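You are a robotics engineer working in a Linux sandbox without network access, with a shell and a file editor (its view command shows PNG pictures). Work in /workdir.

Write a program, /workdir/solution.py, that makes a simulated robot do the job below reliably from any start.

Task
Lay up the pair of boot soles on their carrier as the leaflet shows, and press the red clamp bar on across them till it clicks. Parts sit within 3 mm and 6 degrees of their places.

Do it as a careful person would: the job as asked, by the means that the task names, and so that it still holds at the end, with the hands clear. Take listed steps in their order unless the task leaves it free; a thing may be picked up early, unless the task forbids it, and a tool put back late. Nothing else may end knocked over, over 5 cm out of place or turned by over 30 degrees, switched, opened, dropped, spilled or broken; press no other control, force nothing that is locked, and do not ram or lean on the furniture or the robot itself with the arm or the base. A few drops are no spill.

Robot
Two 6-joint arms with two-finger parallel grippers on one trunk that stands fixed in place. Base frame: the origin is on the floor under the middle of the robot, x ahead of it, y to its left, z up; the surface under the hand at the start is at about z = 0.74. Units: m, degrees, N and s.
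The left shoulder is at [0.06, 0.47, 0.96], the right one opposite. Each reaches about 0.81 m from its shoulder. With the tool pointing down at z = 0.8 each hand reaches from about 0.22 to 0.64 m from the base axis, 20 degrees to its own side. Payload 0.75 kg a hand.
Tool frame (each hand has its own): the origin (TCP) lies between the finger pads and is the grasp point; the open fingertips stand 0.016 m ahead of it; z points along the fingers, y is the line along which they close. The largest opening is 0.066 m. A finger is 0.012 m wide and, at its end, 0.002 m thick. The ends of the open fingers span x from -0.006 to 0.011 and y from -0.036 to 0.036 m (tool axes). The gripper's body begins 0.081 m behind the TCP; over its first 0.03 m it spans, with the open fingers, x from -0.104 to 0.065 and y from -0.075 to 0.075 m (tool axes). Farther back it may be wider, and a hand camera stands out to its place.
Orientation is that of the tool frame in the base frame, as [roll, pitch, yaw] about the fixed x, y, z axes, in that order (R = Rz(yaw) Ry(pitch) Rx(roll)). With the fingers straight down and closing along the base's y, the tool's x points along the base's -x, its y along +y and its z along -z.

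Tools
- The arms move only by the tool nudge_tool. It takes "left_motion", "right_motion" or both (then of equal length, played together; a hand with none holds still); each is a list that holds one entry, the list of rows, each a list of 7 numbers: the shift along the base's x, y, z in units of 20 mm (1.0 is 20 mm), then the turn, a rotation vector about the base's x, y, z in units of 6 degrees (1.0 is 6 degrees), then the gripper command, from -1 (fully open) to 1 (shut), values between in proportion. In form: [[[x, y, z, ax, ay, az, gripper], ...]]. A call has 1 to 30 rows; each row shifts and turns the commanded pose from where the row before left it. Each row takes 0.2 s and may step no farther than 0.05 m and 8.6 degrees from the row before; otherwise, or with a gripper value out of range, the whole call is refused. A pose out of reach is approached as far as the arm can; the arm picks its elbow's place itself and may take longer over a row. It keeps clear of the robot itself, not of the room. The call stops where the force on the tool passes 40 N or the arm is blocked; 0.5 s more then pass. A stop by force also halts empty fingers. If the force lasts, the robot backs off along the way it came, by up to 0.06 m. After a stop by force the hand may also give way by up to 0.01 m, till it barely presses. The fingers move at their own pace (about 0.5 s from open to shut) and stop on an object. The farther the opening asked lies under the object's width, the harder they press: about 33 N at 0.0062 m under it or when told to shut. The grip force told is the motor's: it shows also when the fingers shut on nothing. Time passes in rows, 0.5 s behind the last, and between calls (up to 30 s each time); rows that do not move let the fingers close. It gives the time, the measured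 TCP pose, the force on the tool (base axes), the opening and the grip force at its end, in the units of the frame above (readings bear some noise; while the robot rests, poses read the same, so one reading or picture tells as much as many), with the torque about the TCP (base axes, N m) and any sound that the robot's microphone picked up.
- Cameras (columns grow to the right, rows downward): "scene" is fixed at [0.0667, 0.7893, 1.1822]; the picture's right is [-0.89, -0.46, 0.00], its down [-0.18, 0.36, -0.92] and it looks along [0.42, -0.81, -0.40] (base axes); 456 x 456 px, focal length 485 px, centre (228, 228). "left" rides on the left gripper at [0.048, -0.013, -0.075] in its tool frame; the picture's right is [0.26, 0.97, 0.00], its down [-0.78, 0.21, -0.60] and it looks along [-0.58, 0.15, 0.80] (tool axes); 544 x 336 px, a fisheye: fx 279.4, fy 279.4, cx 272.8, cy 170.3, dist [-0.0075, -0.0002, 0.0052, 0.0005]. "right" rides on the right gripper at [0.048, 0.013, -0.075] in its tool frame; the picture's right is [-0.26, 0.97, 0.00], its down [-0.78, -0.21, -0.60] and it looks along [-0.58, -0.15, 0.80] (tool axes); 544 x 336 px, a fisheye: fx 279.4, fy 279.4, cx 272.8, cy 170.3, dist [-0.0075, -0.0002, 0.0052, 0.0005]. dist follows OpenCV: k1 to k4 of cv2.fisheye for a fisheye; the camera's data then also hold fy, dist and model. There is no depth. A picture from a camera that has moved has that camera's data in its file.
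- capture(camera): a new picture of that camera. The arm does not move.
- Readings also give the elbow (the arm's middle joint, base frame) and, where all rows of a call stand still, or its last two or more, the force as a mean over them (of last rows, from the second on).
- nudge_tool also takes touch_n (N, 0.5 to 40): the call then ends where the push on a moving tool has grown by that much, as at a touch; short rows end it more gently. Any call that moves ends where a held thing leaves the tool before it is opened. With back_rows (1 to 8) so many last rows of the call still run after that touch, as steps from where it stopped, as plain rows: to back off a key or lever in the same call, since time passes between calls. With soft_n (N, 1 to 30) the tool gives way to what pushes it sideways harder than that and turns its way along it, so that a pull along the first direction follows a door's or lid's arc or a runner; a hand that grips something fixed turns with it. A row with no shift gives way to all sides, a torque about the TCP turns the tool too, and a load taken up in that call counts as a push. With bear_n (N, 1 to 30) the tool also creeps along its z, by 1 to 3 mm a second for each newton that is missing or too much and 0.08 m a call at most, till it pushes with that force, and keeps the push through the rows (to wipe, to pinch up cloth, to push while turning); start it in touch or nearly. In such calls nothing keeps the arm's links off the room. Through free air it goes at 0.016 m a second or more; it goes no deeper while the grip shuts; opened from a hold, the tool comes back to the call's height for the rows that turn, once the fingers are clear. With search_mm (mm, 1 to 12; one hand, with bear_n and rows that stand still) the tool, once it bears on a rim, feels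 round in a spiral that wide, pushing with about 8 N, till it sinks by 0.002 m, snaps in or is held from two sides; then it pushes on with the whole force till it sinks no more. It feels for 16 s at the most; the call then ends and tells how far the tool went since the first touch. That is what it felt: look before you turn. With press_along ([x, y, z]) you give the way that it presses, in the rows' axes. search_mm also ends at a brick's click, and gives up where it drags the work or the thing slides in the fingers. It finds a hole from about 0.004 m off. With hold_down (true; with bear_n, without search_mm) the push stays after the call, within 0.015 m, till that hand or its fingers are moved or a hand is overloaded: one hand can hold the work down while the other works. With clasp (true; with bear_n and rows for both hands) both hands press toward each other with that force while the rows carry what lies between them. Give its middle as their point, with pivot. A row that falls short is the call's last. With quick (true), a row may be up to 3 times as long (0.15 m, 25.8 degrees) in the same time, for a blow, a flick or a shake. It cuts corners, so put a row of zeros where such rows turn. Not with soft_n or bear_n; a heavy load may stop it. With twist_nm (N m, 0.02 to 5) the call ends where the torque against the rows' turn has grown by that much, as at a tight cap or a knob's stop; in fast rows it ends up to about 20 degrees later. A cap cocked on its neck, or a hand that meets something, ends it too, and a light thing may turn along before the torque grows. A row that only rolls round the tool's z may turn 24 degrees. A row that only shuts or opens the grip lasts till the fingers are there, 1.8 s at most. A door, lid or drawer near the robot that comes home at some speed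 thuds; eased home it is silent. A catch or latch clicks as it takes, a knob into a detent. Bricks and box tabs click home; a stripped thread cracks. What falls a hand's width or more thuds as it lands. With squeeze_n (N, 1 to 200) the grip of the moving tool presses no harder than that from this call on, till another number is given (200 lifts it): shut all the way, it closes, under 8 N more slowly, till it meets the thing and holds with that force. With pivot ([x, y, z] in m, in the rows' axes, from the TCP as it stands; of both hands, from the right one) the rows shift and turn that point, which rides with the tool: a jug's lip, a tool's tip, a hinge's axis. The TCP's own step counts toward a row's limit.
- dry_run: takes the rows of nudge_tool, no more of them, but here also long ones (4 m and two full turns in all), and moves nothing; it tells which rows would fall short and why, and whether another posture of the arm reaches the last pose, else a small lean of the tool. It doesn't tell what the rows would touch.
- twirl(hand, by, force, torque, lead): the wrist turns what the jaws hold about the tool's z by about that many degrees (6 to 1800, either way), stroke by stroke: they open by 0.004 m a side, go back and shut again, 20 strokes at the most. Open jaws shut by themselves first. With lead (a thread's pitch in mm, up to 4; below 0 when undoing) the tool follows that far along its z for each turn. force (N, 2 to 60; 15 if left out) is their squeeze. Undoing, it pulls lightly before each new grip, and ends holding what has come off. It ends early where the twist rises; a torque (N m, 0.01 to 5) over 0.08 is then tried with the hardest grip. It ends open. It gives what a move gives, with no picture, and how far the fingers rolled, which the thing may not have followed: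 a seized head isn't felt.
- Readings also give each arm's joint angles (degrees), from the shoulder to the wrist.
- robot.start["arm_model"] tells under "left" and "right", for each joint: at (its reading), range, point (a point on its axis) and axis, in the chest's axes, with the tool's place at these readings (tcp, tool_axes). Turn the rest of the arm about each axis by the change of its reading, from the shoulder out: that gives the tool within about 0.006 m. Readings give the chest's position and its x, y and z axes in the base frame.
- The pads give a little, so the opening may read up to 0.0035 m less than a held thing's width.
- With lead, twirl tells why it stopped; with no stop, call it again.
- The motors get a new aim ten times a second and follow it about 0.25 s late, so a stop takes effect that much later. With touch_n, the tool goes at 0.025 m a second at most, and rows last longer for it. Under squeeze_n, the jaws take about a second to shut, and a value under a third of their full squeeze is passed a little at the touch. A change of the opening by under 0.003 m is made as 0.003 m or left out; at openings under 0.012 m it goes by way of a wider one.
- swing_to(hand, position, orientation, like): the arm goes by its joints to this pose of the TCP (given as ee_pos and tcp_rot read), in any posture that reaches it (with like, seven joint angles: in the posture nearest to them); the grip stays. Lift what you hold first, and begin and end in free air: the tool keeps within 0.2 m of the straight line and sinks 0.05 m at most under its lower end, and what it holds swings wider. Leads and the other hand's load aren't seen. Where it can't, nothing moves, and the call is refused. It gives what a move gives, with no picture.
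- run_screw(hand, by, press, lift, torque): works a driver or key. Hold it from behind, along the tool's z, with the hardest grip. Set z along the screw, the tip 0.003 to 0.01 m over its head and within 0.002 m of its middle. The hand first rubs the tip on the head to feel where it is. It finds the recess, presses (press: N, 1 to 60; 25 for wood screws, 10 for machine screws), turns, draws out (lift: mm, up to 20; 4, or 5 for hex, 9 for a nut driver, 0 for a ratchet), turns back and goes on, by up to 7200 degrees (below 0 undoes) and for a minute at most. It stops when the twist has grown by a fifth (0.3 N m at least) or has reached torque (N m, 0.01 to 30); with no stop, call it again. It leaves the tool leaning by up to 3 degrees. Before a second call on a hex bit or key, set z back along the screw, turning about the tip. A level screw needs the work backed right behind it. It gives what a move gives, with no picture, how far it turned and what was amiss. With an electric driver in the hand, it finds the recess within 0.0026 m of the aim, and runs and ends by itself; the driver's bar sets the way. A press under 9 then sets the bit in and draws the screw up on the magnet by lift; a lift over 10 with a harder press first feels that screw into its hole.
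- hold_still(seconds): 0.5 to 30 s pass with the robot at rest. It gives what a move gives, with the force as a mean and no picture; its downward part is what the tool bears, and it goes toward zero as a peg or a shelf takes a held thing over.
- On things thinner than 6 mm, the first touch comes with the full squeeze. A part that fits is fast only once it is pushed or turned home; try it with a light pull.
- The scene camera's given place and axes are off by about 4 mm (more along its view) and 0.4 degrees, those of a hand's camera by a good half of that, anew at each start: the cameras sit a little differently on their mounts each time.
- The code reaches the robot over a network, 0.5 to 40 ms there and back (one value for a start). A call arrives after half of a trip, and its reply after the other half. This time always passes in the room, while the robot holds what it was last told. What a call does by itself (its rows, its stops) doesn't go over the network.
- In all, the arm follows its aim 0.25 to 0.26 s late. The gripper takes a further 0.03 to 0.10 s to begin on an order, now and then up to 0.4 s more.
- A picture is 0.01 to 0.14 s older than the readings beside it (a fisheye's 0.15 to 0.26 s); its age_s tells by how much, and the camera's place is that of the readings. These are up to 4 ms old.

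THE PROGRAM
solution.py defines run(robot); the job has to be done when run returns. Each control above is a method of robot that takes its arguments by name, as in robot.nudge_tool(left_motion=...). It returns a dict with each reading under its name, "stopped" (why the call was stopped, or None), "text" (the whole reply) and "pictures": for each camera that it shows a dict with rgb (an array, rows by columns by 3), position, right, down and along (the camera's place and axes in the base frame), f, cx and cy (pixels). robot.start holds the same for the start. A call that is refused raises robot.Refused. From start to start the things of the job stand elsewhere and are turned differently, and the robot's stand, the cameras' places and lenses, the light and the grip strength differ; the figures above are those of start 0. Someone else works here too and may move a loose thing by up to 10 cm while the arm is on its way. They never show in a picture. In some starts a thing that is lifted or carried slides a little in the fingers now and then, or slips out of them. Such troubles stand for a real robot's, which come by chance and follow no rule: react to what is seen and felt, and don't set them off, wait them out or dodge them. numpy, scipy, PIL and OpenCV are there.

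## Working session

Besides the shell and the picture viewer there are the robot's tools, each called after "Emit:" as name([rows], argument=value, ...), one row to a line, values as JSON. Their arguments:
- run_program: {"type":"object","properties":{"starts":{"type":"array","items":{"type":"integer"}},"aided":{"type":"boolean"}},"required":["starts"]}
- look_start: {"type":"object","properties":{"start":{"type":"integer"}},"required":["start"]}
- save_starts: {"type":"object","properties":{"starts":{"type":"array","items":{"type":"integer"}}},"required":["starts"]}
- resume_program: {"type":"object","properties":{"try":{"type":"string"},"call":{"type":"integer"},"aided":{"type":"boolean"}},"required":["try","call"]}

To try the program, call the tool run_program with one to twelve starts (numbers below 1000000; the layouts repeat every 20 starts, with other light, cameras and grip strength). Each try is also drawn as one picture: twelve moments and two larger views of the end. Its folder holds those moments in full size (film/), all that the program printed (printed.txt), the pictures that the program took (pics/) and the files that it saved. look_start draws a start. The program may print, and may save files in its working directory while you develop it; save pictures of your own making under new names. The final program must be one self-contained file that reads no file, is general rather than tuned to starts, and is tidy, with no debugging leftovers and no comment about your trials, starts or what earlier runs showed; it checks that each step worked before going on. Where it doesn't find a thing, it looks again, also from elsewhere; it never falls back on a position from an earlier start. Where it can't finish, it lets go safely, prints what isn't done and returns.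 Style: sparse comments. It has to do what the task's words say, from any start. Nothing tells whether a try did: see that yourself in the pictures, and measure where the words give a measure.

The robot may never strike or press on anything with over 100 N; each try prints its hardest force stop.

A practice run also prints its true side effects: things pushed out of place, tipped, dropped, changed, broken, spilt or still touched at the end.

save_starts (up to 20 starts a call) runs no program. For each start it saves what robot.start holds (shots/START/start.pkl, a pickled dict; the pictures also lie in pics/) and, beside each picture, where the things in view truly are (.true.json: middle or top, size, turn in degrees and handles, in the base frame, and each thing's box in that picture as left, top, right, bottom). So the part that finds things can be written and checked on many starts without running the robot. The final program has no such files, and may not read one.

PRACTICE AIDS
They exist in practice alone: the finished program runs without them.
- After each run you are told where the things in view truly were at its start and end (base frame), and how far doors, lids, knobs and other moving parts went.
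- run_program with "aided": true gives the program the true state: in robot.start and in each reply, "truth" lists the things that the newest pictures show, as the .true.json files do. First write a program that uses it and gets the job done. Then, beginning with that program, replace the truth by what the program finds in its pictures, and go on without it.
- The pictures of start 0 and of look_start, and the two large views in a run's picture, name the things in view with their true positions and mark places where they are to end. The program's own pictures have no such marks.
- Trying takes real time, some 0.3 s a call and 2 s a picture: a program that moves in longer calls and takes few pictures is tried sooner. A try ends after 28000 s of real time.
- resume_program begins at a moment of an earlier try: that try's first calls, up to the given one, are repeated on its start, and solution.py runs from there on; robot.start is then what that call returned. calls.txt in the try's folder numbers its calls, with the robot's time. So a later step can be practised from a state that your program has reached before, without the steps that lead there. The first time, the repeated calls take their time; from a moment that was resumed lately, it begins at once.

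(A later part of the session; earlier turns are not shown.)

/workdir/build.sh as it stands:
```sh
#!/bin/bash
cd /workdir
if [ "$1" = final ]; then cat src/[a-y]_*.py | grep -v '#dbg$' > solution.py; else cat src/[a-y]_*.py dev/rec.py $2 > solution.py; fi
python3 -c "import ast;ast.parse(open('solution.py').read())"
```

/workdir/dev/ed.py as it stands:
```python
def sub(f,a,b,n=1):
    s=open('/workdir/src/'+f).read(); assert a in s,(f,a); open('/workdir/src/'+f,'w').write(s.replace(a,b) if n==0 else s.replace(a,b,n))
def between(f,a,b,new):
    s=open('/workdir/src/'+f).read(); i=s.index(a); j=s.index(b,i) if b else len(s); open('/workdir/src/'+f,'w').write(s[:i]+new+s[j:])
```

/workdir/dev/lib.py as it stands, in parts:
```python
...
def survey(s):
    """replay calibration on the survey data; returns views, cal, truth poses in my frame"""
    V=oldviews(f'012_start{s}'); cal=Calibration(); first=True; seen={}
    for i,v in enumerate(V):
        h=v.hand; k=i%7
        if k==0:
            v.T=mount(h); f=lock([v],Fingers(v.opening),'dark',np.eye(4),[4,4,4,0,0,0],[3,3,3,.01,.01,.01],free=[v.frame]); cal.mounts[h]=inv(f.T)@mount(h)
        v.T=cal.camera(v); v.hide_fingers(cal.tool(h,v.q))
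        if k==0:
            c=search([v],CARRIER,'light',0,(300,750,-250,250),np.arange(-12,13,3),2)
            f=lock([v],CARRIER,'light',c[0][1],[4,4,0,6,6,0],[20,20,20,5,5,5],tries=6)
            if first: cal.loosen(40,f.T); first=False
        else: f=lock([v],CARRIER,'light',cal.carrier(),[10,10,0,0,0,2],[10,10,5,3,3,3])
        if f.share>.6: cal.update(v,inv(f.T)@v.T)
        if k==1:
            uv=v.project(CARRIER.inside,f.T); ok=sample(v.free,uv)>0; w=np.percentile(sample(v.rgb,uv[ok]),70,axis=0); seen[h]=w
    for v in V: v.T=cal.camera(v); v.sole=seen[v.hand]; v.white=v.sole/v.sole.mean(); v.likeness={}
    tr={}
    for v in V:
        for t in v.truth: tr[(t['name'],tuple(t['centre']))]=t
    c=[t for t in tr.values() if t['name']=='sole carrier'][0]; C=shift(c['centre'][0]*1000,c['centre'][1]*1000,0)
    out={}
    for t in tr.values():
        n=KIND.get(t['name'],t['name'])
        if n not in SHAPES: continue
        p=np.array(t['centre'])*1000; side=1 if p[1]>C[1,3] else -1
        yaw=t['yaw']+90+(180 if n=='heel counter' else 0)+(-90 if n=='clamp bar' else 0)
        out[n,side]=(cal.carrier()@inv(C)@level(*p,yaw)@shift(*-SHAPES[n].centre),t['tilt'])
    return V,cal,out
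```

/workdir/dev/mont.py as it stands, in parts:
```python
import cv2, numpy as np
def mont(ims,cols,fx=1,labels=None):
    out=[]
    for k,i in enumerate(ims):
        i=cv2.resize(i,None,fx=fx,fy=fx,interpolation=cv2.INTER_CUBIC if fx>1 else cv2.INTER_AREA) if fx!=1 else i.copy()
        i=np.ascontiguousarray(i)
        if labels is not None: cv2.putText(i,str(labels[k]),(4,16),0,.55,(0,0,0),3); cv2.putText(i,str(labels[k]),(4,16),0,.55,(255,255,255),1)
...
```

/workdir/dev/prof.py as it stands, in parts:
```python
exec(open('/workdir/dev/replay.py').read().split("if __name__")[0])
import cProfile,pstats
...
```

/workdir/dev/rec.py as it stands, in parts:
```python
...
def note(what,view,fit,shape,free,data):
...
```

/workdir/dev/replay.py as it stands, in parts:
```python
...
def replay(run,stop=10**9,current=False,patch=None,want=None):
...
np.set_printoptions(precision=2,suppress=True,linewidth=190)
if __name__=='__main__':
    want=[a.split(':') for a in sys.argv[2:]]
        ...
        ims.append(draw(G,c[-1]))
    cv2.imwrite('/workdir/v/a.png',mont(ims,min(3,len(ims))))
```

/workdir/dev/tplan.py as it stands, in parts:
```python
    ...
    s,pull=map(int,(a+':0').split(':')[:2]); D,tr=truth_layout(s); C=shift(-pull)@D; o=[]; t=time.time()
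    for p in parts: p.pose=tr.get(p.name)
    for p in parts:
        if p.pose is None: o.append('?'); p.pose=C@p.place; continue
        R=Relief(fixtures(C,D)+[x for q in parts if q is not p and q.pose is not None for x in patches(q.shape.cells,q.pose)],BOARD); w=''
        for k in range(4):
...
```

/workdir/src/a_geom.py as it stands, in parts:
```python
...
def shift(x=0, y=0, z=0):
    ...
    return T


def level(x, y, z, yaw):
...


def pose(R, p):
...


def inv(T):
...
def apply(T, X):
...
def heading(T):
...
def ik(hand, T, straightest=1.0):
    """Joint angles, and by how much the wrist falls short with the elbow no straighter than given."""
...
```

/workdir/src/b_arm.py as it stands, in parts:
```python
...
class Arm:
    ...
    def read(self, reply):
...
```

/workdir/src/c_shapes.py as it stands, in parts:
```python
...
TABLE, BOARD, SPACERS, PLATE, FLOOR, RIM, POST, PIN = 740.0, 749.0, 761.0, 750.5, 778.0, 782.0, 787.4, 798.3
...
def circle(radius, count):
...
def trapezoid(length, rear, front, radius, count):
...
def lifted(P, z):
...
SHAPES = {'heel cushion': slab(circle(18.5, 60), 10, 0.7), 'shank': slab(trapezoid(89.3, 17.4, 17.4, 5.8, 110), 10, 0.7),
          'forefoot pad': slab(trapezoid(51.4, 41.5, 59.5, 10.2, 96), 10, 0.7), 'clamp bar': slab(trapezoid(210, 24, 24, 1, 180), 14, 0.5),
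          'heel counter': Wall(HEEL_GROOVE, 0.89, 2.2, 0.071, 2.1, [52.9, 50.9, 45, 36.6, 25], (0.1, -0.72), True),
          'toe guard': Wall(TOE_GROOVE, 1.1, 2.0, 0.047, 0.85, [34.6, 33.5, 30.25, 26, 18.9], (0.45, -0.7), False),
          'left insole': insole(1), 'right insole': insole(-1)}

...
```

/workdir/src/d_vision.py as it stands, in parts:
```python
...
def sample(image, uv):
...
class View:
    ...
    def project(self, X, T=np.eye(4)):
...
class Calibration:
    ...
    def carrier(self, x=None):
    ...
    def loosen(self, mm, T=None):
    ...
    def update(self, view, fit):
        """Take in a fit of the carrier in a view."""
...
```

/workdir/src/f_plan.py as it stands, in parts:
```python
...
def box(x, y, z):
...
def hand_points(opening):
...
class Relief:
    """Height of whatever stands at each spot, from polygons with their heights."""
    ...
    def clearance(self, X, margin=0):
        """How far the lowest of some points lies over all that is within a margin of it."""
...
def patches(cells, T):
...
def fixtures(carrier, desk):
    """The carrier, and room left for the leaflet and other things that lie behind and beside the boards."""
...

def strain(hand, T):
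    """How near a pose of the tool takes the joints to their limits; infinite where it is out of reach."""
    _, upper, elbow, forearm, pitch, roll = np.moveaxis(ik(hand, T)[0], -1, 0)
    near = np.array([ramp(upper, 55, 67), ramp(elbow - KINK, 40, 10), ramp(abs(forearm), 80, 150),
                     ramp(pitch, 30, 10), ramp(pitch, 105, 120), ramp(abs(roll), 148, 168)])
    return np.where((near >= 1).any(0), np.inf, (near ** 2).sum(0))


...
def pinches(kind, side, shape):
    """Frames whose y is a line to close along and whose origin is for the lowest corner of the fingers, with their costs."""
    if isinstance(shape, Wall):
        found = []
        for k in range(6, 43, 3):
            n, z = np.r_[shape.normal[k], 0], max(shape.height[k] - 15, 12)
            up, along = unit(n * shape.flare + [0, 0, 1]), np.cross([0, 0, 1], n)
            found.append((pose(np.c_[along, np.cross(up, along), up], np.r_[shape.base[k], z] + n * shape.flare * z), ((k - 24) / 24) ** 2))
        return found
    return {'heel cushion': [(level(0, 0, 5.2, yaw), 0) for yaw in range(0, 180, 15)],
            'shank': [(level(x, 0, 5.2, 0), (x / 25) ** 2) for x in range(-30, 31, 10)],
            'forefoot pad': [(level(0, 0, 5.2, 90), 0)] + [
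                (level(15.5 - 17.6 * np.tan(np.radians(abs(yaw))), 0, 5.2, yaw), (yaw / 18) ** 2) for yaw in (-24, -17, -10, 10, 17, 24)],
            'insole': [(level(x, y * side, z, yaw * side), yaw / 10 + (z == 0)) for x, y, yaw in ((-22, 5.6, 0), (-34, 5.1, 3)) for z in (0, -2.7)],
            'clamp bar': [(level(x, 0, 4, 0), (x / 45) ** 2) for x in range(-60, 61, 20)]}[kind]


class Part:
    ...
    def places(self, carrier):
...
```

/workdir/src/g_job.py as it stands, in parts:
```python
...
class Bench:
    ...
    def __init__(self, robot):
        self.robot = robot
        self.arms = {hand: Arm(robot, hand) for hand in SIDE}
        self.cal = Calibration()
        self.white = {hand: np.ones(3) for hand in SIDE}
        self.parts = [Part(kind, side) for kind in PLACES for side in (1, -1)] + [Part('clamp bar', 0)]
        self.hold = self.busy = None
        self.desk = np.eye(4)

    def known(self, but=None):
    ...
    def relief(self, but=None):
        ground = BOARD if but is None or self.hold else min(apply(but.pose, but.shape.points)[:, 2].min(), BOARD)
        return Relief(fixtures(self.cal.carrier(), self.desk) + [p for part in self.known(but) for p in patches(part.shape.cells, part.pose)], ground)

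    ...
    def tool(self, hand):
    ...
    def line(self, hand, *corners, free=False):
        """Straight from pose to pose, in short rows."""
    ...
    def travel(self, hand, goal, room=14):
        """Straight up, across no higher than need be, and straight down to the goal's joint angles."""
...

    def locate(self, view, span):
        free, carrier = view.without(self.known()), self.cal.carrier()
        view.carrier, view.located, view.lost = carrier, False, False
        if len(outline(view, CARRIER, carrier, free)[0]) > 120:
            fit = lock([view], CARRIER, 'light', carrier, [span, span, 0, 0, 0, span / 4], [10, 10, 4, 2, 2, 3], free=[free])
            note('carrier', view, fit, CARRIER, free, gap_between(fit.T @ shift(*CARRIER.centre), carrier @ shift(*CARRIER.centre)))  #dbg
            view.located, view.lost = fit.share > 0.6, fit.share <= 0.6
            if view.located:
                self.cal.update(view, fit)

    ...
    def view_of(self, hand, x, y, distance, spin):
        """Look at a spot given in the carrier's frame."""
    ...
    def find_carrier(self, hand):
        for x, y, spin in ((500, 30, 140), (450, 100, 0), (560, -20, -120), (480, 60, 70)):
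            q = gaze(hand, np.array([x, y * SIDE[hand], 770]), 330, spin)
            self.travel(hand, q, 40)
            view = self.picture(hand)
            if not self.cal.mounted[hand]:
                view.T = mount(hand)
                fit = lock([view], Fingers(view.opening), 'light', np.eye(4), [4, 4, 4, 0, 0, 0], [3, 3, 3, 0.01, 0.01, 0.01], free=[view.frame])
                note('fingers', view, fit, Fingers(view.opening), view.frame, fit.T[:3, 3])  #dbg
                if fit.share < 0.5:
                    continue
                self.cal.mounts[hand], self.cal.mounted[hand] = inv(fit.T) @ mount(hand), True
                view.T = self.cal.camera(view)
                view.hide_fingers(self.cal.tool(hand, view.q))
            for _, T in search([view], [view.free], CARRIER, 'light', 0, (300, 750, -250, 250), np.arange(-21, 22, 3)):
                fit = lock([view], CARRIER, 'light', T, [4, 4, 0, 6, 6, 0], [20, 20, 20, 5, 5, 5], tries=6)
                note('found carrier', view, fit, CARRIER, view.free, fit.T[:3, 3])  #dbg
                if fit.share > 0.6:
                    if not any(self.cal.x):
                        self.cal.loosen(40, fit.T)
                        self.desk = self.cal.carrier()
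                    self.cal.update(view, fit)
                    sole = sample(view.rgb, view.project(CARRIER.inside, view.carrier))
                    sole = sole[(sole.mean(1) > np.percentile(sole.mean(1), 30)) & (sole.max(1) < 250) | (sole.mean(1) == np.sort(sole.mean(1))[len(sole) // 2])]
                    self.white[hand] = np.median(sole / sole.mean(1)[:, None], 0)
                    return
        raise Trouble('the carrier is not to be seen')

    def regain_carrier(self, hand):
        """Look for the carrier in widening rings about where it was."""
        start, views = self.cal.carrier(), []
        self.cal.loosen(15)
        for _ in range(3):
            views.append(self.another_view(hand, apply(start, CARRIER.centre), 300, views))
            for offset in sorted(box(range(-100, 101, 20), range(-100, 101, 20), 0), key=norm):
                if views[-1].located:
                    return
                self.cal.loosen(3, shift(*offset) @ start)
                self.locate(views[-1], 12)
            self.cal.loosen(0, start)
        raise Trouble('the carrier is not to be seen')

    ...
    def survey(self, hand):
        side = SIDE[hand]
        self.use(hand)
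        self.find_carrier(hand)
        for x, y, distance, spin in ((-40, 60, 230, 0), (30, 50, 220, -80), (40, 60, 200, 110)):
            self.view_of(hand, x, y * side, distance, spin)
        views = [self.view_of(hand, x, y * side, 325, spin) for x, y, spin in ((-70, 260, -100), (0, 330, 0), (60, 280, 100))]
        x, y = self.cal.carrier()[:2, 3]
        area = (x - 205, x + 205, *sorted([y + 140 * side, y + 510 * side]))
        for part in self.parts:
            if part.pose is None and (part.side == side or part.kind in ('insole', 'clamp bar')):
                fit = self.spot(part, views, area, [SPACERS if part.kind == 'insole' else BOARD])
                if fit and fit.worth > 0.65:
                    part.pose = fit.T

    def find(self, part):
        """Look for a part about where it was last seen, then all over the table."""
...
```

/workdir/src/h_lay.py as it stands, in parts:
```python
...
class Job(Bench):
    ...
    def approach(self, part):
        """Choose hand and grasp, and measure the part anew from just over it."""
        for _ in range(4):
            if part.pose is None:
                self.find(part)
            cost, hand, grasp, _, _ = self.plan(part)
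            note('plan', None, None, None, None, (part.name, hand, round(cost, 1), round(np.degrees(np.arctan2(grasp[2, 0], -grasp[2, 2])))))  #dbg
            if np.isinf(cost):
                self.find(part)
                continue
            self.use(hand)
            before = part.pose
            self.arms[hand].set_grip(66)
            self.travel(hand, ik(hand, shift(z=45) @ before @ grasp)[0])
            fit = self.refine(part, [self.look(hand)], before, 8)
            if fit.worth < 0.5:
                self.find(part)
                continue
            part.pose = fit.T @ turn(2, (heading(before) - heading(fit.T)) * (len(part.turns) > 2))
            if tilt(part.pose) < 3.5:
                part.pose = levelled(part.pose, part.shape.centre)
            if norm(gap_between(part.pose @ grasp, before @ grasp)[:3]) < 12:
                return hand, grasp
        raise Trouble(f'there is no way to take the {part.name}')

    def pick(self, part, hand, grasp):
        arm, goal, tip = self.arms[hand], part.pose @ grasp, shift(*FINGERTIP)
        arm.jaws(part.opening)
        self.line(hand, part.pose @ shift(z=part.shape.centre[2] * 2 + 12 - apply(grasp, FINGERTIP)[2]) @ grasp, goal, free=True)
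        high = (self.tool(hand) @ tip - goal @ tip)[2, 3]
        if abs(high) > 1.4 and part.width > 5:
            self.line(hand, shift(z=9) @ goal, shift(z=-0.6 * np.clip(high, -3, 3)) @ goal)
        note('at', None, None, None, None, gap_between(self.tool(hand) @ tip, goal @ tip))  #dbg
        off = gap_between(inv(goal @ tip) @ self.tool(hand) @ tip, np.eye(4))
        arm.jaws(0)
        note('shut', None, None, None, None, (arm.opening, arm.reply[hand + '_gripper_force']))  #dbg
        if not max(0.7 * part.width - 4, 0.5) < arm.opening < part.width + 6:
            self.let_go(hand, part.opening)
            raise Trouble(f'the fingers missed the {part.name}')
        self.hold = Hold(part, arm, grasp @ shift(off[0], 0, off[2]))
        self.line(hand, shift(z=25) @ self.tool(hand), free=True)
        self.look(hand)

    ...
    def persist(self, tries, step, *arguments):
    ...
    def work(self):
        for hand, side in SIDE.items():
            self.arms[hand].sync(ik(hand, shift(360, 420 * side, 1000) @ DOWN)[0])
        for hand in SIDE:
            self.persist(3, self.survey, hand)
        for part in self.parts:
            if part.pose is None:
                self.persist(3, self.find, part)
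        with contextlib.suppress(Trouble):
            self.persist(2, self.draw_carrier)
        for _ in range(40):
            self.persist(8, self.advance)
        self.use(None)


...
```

```bash
cd /workdir && sed -i "s/replay('020_start24',396,patch=patch,want=range(386,397))/replay('020_start24',385,patch=patch,want=range(12,40))/" dev/z8.py && cat > dev/z8.py <<'E'
exec(open('/workdir/dev/replay.py').read().split("if __name__")[0])
keep={}
def patch(G):
    d=G['Job'].draw_carrier
    def dc(s): keep['ins']=[p.pose.copy() for p in s.parts[10:12]]; keep['c']=s.cal.carrier(); d(s)
    G['Job'].draw_carrier=dc
    p=G['Job'].plan
    def pl(s,part,*a):
        if part.kind=='clamp bar': keep['bar']=part.pose.copy(); keep['R']=s.relief(part)
        return p(s,part,*a)
    G['Job'].plan=pl
G,N=replay('020_start24',385,patch=patch,want=range(386,397)); job=G['job']; globals().update({k:v for k,v in G.items() if k not in('run','note')})
bar=job.parts[-1]; bar.pose=keep['bar']; print('desk',job.desk[:2,3],heading(job.desk),'after survey',keep['c'][:2,3],heading(keep['c']),'now',job.cal.carrier()[:2,3],heading(job.cal.carrier()),'bar',bar.pose[:3,3],heading(bar.pose))
R=keep['R']; tools=bar.pose@bar.grasps
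print(np.isfinite(strain('right',tools)).sum(),R.clearance(apply(tools,hand_points(39)),2).max())
for T in bar.places(job.cal.carrier()):
    tools=T@bar.grasps
    print(np.isfinite(strain('right',tools)).sum(),R.clearance(apply(tools,hand_points(39)),2).max())
print([ (inv(keep['c'])@T)[:2,3] for T in keep['ins']],[heading(T) for T in keep['ins']])
E
time python3 dev/z8.py; cat dev/lib.py; ls shots/0 shots/0/pics
```

```text
desk [488.13  -9.64] -2.5562857985293967 after survey [494.13 -50.78] 0.2067151609306001 now [495.61 -49.14] 0.4420616372309765 bar [ 507.71 -516.89  744.23] -2.0029154126550868
85 -59.4776054230515
127 40.59999999999991
126 40.59999999999991
[array([  14.57, -386.3 ]), array([  4.11, 380.56])] [np.float64(-2.252635298956869), np.float64(0.847871184770501)]
import glob, pickle, json, sys, time
for f in sorted(glob.glob('/workdir/src/[a-y]_*.py')): exec(compile(open(f).read(),f,'exec'))
exec(open('/workdir/dev/mont.py').read())
np.set_printoptions(precision=2,suppress=True,linewidth=190)
TRACE=[]
class FakeRobot:
    def __init__(s,r): s.start=r
def oldviews(run):
    out=[]
    for l in pickle.load(open(f'/workdir/runs/{run}/log.pkl','rb')):
        if l[0]!='cap': continue
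        if l[1]=='scene': out.append(None); continue
        v=View(l[2],Arm(FakeRobot(l[3]),l[1])); v.truth=l[4]; v.tag=l[5] if len(l)>5 else ''; out.append(v)
    return out
def canvas(v,fx=1.5,shade=True):
    im=v.rgb[...,::-1].copy()
    if shade: im[v.free==0]=im[v.free==0]*.7+[0,0,50]
    return cv2.resize(im.clip(0,255).astype(np.uint8),None,fx=fx,fy=fx,interpolation=cv2.INTER_CUBIC)
def dots(im,v,shape,T,col=(0,0,255),free=None):
    fx=im.shape[1]/544
    for u in (outline(v,shape,T,v.free if free is None else free)[1]+.5)*fx-.5: cv2.circle(im,(int(u[0]*16),int(u[1]*16)),9,col,-1,cv2.LINE_AA,4)
    return im
KIND={'nylon shank':'shank'}
def survey(s):
    """replay calibration on the survey data; returns views, cal, truth poses in my frame"""
    V=oldviews(f'012_start{s}'); cal=Calibration(); first=True; seen={}
    for i,v in enumerate(V):
        h=v.hand; k=i%7
        if k==0:
            v.T=mount(h); f=lock([v],Fingers(v.opening),'dark',np.eye(4),[4,4,4,0,0,0],[3,3,3,.01,.01,.01],free=[v.frame]); cal.mounts[h]=inv(f.T)@mount(h)
        v.T=cal.camera(v); v.hide_fingers(cal.tool(h,v.q))
        if k==0:
            c=search([v],CARRIER,'light',0,(300,750,-250,250),np.arange(-12,13,3),2)
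            f=lock([v],CARRIER,'light',c[0][1],[4,4,0,6,6,0],[20,20,20,5,5,5],tries=6)
            if first: cal.loosen(40,f.T); first=False
        else: f=lock([v],CARRIER,'light',cal.carrier(),[10,10,0,0,0,2],[10,10,5,3,3,3])
        if f.share>.6: cal.update(v,inv(f.T)@v.T)
        if k==1:
            uv=v.project(CARRIER.inside,f.T); ok=sample(v.free,uv)>0; w=np.percentile(sample(v.rgb,uv[ok]),70,axis=0); seen[h]=w
    for v in V: v.T=cal.camera(v); v.sole=seen[v.hand]; v.white=v.sole/v.sole.mean(); v.likeness={}
    tr={}
    for v in V:
        for t in v.truth: tr[(t['name'],tuple(t['centre']))]=t
    c=[t for t in tr.values() if t['name']=='sole carrier'][0]; C=shift(c['centre'][0]*1000,c['centre'][1]*1000,0)
    out={}
    for t in tr.values():
        n=KIND.get(t['name'],t['name'])
        if n not in SHAPES: continue
        p=np.array(t['centre'])*1000; side=1 if p[1]>C[1,3] else -1
        yaw=t['yaw']+90+(180 if n=='heel counter' else 0)+(-90 if n=='clamp bar' else 0)
        out[n,side]=(cal.carrier()@inv(C)@level(*p,yaw)@shift(*-SHAPES[n].centre),t['tilt'])
    return V,cal,out
shots/0:
pics
start.pkl

shots/0/pics:
000_left.json
000_left.png
000_left.true.json
000_right.json
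000_right.png
000_right.true.json
000_scene.json
000_scene.png
000_scene.true.json
real	0m42.523s
user	0m39.642s
sys	0m3.360s
```

```bash
cd /workdir && cat > dev/z9.py <<'E'
exec(open('/workdir/dev/replay.py').read().split("if __name__")[0])
keep={}; VS=[]
def patch(G):
    d=G['Job'].draw_carrier
    def dc(s): keep['ins']=[p.pose.copy() for p in s.parts[10:12]]; keep['c']=s.cal.carrier(); d(s)
    G['Job'].draw_carrier=dc
    pic=G['Job'].picture
    def picture(s,hand):
        v=pic(s,hand); VS.append((s.robot.k,v)); return v
    G['Job'].picture=picture
G,N=replay('020_start24',396,patch=patch,want=[]); job=G['job']; globals().update({k:v for k,v in G.items() if k not in('run','note')})
ims=[]
for k,v in VS[-5:-2]+VS[5:7]+VS[12:13]:
    T=keep['ins'][0 if v.hand=='right' else 1]
    x,y=np.meshgrid(np.arange(-200,200,.7),np.arange(120,-120,-.7)); im=sample(v.rgb.astype(np.float32),v.project(np.stack([x,y,0*x],-1),T))[...,::-1].astype(np.uint8).copy()
    for u in SHAPES['left insole' if v.hand=='right' else 'right insole'].foot: cv2.circle(im,(int((u[0]+200)/.7),int((120-u[1])/.7)),1,(255,0,255),-1)
    for a in range(-200,200,20): cv2.line(im,(int((a+200)/.7),0),(int((a+200)/.7),14 if a%100==0 else 6),(0,0,255))
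    for a in range(-120,120,20): cv2.line(im,(0,int((120-a)/.7)),(14 if a%100==0 else 6,int((120-a)/.7)),(0,0,255))
    ims.append(im)
cv2.imwrite('/workdir/v/a.png',mont(ims,3))
E
time python3 dev/z9.py
```

```text
real	0m44.508s
user	0m41.039s
sys	0m3.852s
```

View /workdir/v/a.png

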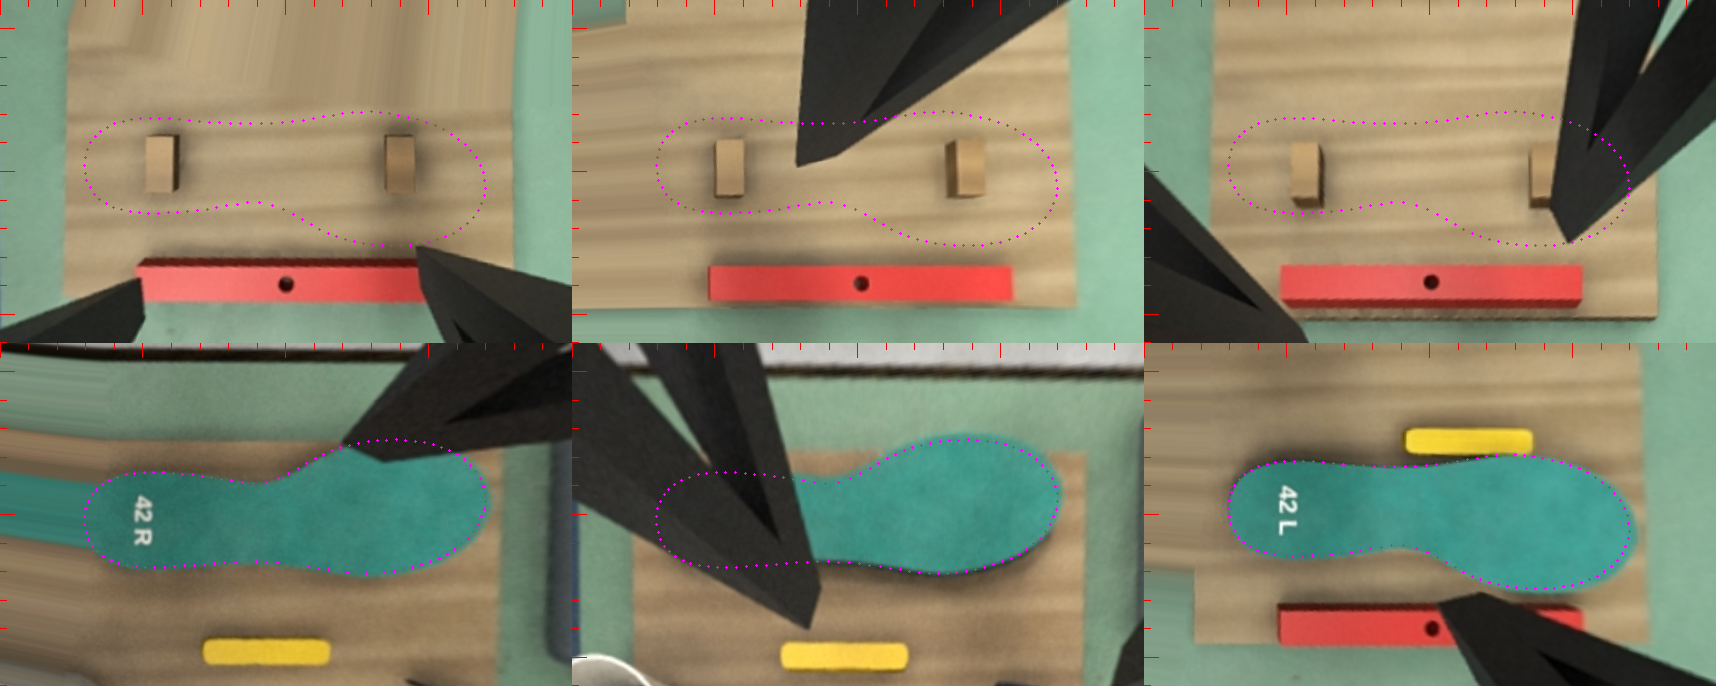

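```bash
cd /workdir && cat > /tmp/e.py <<'E'
exec(open('/workdir/dev/ed.py').read())
sub('f_plan.py','''def strain(hand, T):''','''def spacers(part):
    """The two blocks that an insole lies on at first."""
    return [(SPACERS, apply(part.pose, lifted(trapezoid(26, 46, 46, 1, 40) + [x, 4 * part.side], 0))) for x in (-88, 80)]


def strain(hand, T):''')
sub('f_plan.py','''[(level(0, 0, 5.2, yaw), 0) for yaw in range(0, 180, 15)]''','''[(level(0, 0, 4.6, yaw), 0) for yaw in range(0, 180, 15)]''')
sub('f_plan.py','''[(level(x, 0, 5.2, 0), (x / 25) ** 2)''','''[(level(x, 0, 4.6, 0), (x / 25) ** 2)''')
sub('f_plan.py','''[(level(0, 0, 5.2, 90), 0)]''','''[(level(0, 0, 4.6, 90), 0)]''')
sub('f_plan.py''','''np.radians(abs(yaw))), 0, 5.2, yaw)''','''np.radians(abs(yaw))), 0, 4.4, yaw)''')
sub('g_job.py','''        self.desk = np.eye(4)
''','''        self.desk, self.blocks = np.eye(4), []
''')
sub('g_job.py','''        return Relief(fixtures(self.cal.carrier(), self.desk) + [p for part in self.known(but) for p in patches(part.shape.cells, part.pose)], ground)''',
'''        parts = [patch for part in self.known(but) for patch in patches(part.shape.cells, part.pose)]
        return Relief(fixtures(self.cal.carrier(), self.desk) + self.blocks + parts, ground)''')
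sub('g_job.py','''    def locate(self, view, span):''','''    def locate(self, view, span, least=0.6):''')
sub('g_job.py','''free)[0]) > 120:''','''free)[0]) > 70:''')
sub('g_job.py','''fit.share > 0.6, fit.share <= 0.6''','''fit.share > max(least, 0.75 * (fit.count < 120)), fit.share < 0.6''')
between('g_job.py','''            for offset in sorted(box(range(-100, 101, 20)''','''            self.cal.loosen(0, start)''','''            for offset in sorted(box(range(-100, 101, 20), range(-100, 101, 20), 0), key=norm) * views[-1].lost:
                self.cal.loosen(3, shift(*offset) @ start)
                self.locate(views[-1], 12, 0.72)
                if views[-1].located:
                    break
            if views[-1].located:
                return
''')
sub('h_lay.py','''            if np.isinf(cost):
                self.find(part)
                continue
''','''            if np.isinf(cost):
                self.find(part)
                break
''')
sub('h_lay.py','''            self.travel(hand, ik(hand, shift(z=45) @ before @ grasp)[0])
''','''            over = shift(z=45) @ grasp if grasp[2, 0] > 0 else grasp @ shift(z=45 / grasp[2, 2])
            self.travel(hand, ik(hand, before @ over)[0])
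''')
between('h_lay.py','''        high = (self.tool(hand) @ tip''','''        note('at',''','''        lift = 0
        for _ in range(3 * (part.width > 5)):
            high = (self.tool(hand) @ tip - goal @ tip)[2, 3]
            if -2.2 < high < 1.1:
                break
            lift -= 0.5 * np.clip(high, -3, 3)
            self.line(hand, shift(z=9) @ goal, shift(z=lift) @ goal)
''')
sub('h_lay.py','''                self.persist(3, self.find, part)
''','''                self.persist(3, self.find, part)
            self.blocks += spacers(part) * (part.kind == 'insole')
''')
sub('h_lay.py','''            self.persist(3, self.survey, hand)
''','''            self.persist(3, self.survey, hand)
            self.desk = self.cal.carrier()
''')
sub('g_job.py','''        views = [self.view_of(hand, x, y * side, 325, spin)''','''        self.desk = self.cal.carrier()
        views = [self.view_of(hand, x, y * side, 325, spin)''')
sub('h_lay.py','''            self.persist(3, self.survey, hand)
            self.desk = self.cal.carrier()
''','''            self.persist(3, self.survey, hand)
''')
E
cat dev/ed.py; python3 /tmp/e.py; sed -n '/def regain_carrier/,/^    def refine/p' src/g_job.py; sed -n '/def pick/,/def lower/p' src/h_lay.py
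```

```text
def sub(f,a,b,n=1):
    s=open('/workdir/src/'+f).read(); assert a in s,(f,a); open('/workdir/src/'+f,'w').write(s.replace(a,b) if n==0 else s.replace(a,b,n))
def between(f,a,b,new):
    s=open('/workdir/src/'+f).read(); i=s.index(a); j=s.index(b,i) if b else len(s); open('/workdir/src/'+f,'w').write(s[:i]+new+s[j:])
    def regain_carrier(self, hand):
        """Look for the carrier in widening rings about where it was."""
        start, views = self.cal.carrier(), []
        self.cal.loosen(15)
        for _ in range(3):
            views.append(self.another_view(hand, apply(start, CARRIER.centre), 300, views))
            for offset in sorted(box(range(-100, 101, 20), range(-100, 101, 20), 0), key=norm) * views[-1].lost:
                self.cal.loosen(3, shift(*offset) @ start)
                self.locate(views[-1], 12, 0.72)
                if views[-1].located:
                    break
            if views[-1].located:
                return
            self.cal.loosen(0, start)
        raise Trouble('the carrier is not to be seen')

    def refine(self, part, views, T, span):
    def pick(self, part, hand, grasp):
        arm, goal, tip = self.arms[hand], part.pose @ grasp, shift(*FINGERTIP)
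        arm.jaws(part.opening)
        self.line(hand, part.pose @ shift(z=part.shape.centre[2] * 2 + 12 - apply(grasp, FINGERTIP)[2]) @ grasp, goal, free=True)
        lift = 0
        for _ in range(3 * (part.width > 5)):
            high = (self.tool(hand) @ tip - goal @ tip)[2, 3]
            if -2.2 < high < 1.1:
                break
            lift -= 0.5 * np.clip(high, -3, 3)
            self.line(hand, shift(z=9) @ goal, shift(z=lift) @ goal)
        note('at', None, None, None, None, gap_between(self.tool(hand) @ tip, goal @ tip))  #dbg
        off = gap_between(inv(goal @ tip) @ self.tool(hand) @ tip, np.eye(4))
        arm.jaws(0)
        note('shut', None, None, None, None, (arm.opening, arm.reply[hand + '_gripper_force']))  #dbg
        if not max(0.7 * part.width - 4, 0.5) < arm.opening < part.width + 6:
            self.let_go(hand, part.opening)
            raise Trouble(f'the fingers missed the {part.name}')
        self.hold = Hold(part, arm, grasp @ shift(off[0], 0, off[2]))
        self.line(hand, shift(z=25) @ self.tool(hand), free=True)
        self.look(hand)

    def lower(self, goal, final):
```

```bash
cd /workdir && sed -i 's/    for p in parts: p.pose=tr.get(p.name)/    for p in parts: p.pose=tr.get(p.name)\n    BL=[x for p in parts[10:12] if p.pose is not None for x in spacers(p)]/; s/Relief(fixtures(C,D)+/Relief(fixtures(C,D)+BL+/' dev/tplan.py && (python3 dev/tplan.py 0 3 4 5 7 14 > /tmp/a.txt & python3 dev/tplan.py 1:36 6:36 8:36 16 17:36 19 > /tmp/b.txt; wait; cat /tmp/a.txt /tmp/b.txt); ./build.sh dev
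```

```text
[480, 480, 280, 280, 271, 271, 346, 346, 452, 452, 158, 158, 269] 519
0 [488   0] 0.2l10 0.2r10 0.2l10 0.8r10 0.8l25 0.9r25 0.5l10 0.5r10 1.6l35 1.6r35 7.9r-15l5 6.5l15r5 0.7r25 2s
3 [488 100] 0.2l10 0.2r10 0.2l10 2.6r35 0.2l10 7.2r-45 0.5l10 0.5r10 1.0l20 4.2r40 9.7r35l-0 2.1l-10 5.7r30 5s
4 [488 -50] 0.2l10 0.2r10 0.2l15 25.0r10 1.6l35 0.5r25 0.5l10 0.5r10 2.6l40 1.3r25 4.5r-20 6.9l30r-0 0.4r15 4s
5 [488  50] 0.2l10 0.2r10 0.2l10 0.2r15 0.5l25 1.6r35 0.5l10 0.5r10 1.2l25 2.6r40 8.0r20l-0 4.7l-20 1.6r30 2s
7 [438   0] 0.2l10 0.2r10 0.2l10 0.2r10 0.2l15 0.2r15 0.5l10 0.5r10 1.1l25 4.6r10r25 5.7r35 4.8l-5r-0 0.4r15 7s
14 [ 488 -100] 0.2l10 0.2r10 0.8l30 0.2r10 4.5l15r35 0.2r10 0.5l10 0.5r10 5.7l40 1.0r20 2.2r-10 8.0l40r-0 0.3r10 8s
[480, 480, 280, 280, 271, 271, 346, 346, 452, 452, 158, 158, 269] 519
1 [502 -50] 0.2l10 0.2r10 0.3l20 0.2r10 2.2l35 1.1r30 0.5l10 0.5r10 7.6l35l40 1.9r35 5.2r-25 7.4l30r-0 0.6r15 6s
6 [502  50] 0.2l10 0.2r10 0.2l10 1.9r25 0.7l25 4.0r30 0.5l10 0.5r10 1.4l30 8.3r35r40 8.8r25l10 5.2l-25 4.5r25 7s
8 [502   0] 0.2l10 0.2r10 0.2l10 0.2r10 1.0l30 1.9r30 0.5l10 0.5r10 2.0l40 2.4r40 9.4r-25l-0 7.1l25r-0 3.5r25 2s
16 [438 -50] 0.2l10 0.2r10 0.2l10 0.8r10 0.8l25 0.2r10 0.5l10 0.5r10 5.2l20l35 0.8r20 2.6r-10 5.6l20r-0 0.6r15 7s
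17 [552 -50] 0.2l10 0.2r10 0.7l30 0.2r10 9.3l-50 2.7r-30 0.5l10 0.5r10 12.3l45l45 2.6r40 8.8r-0r35 13.9l40r20r-0 2.5r-20 10s
19 [488 -50] 0.2l10 0.2r10 0.4l10 0.2r10 1.6l35 0.5r25 0.5l10 0.5r10 2.6l40 4.9r25r25 4.7r-20 6.9l30r-0 0.8r10 6s
```

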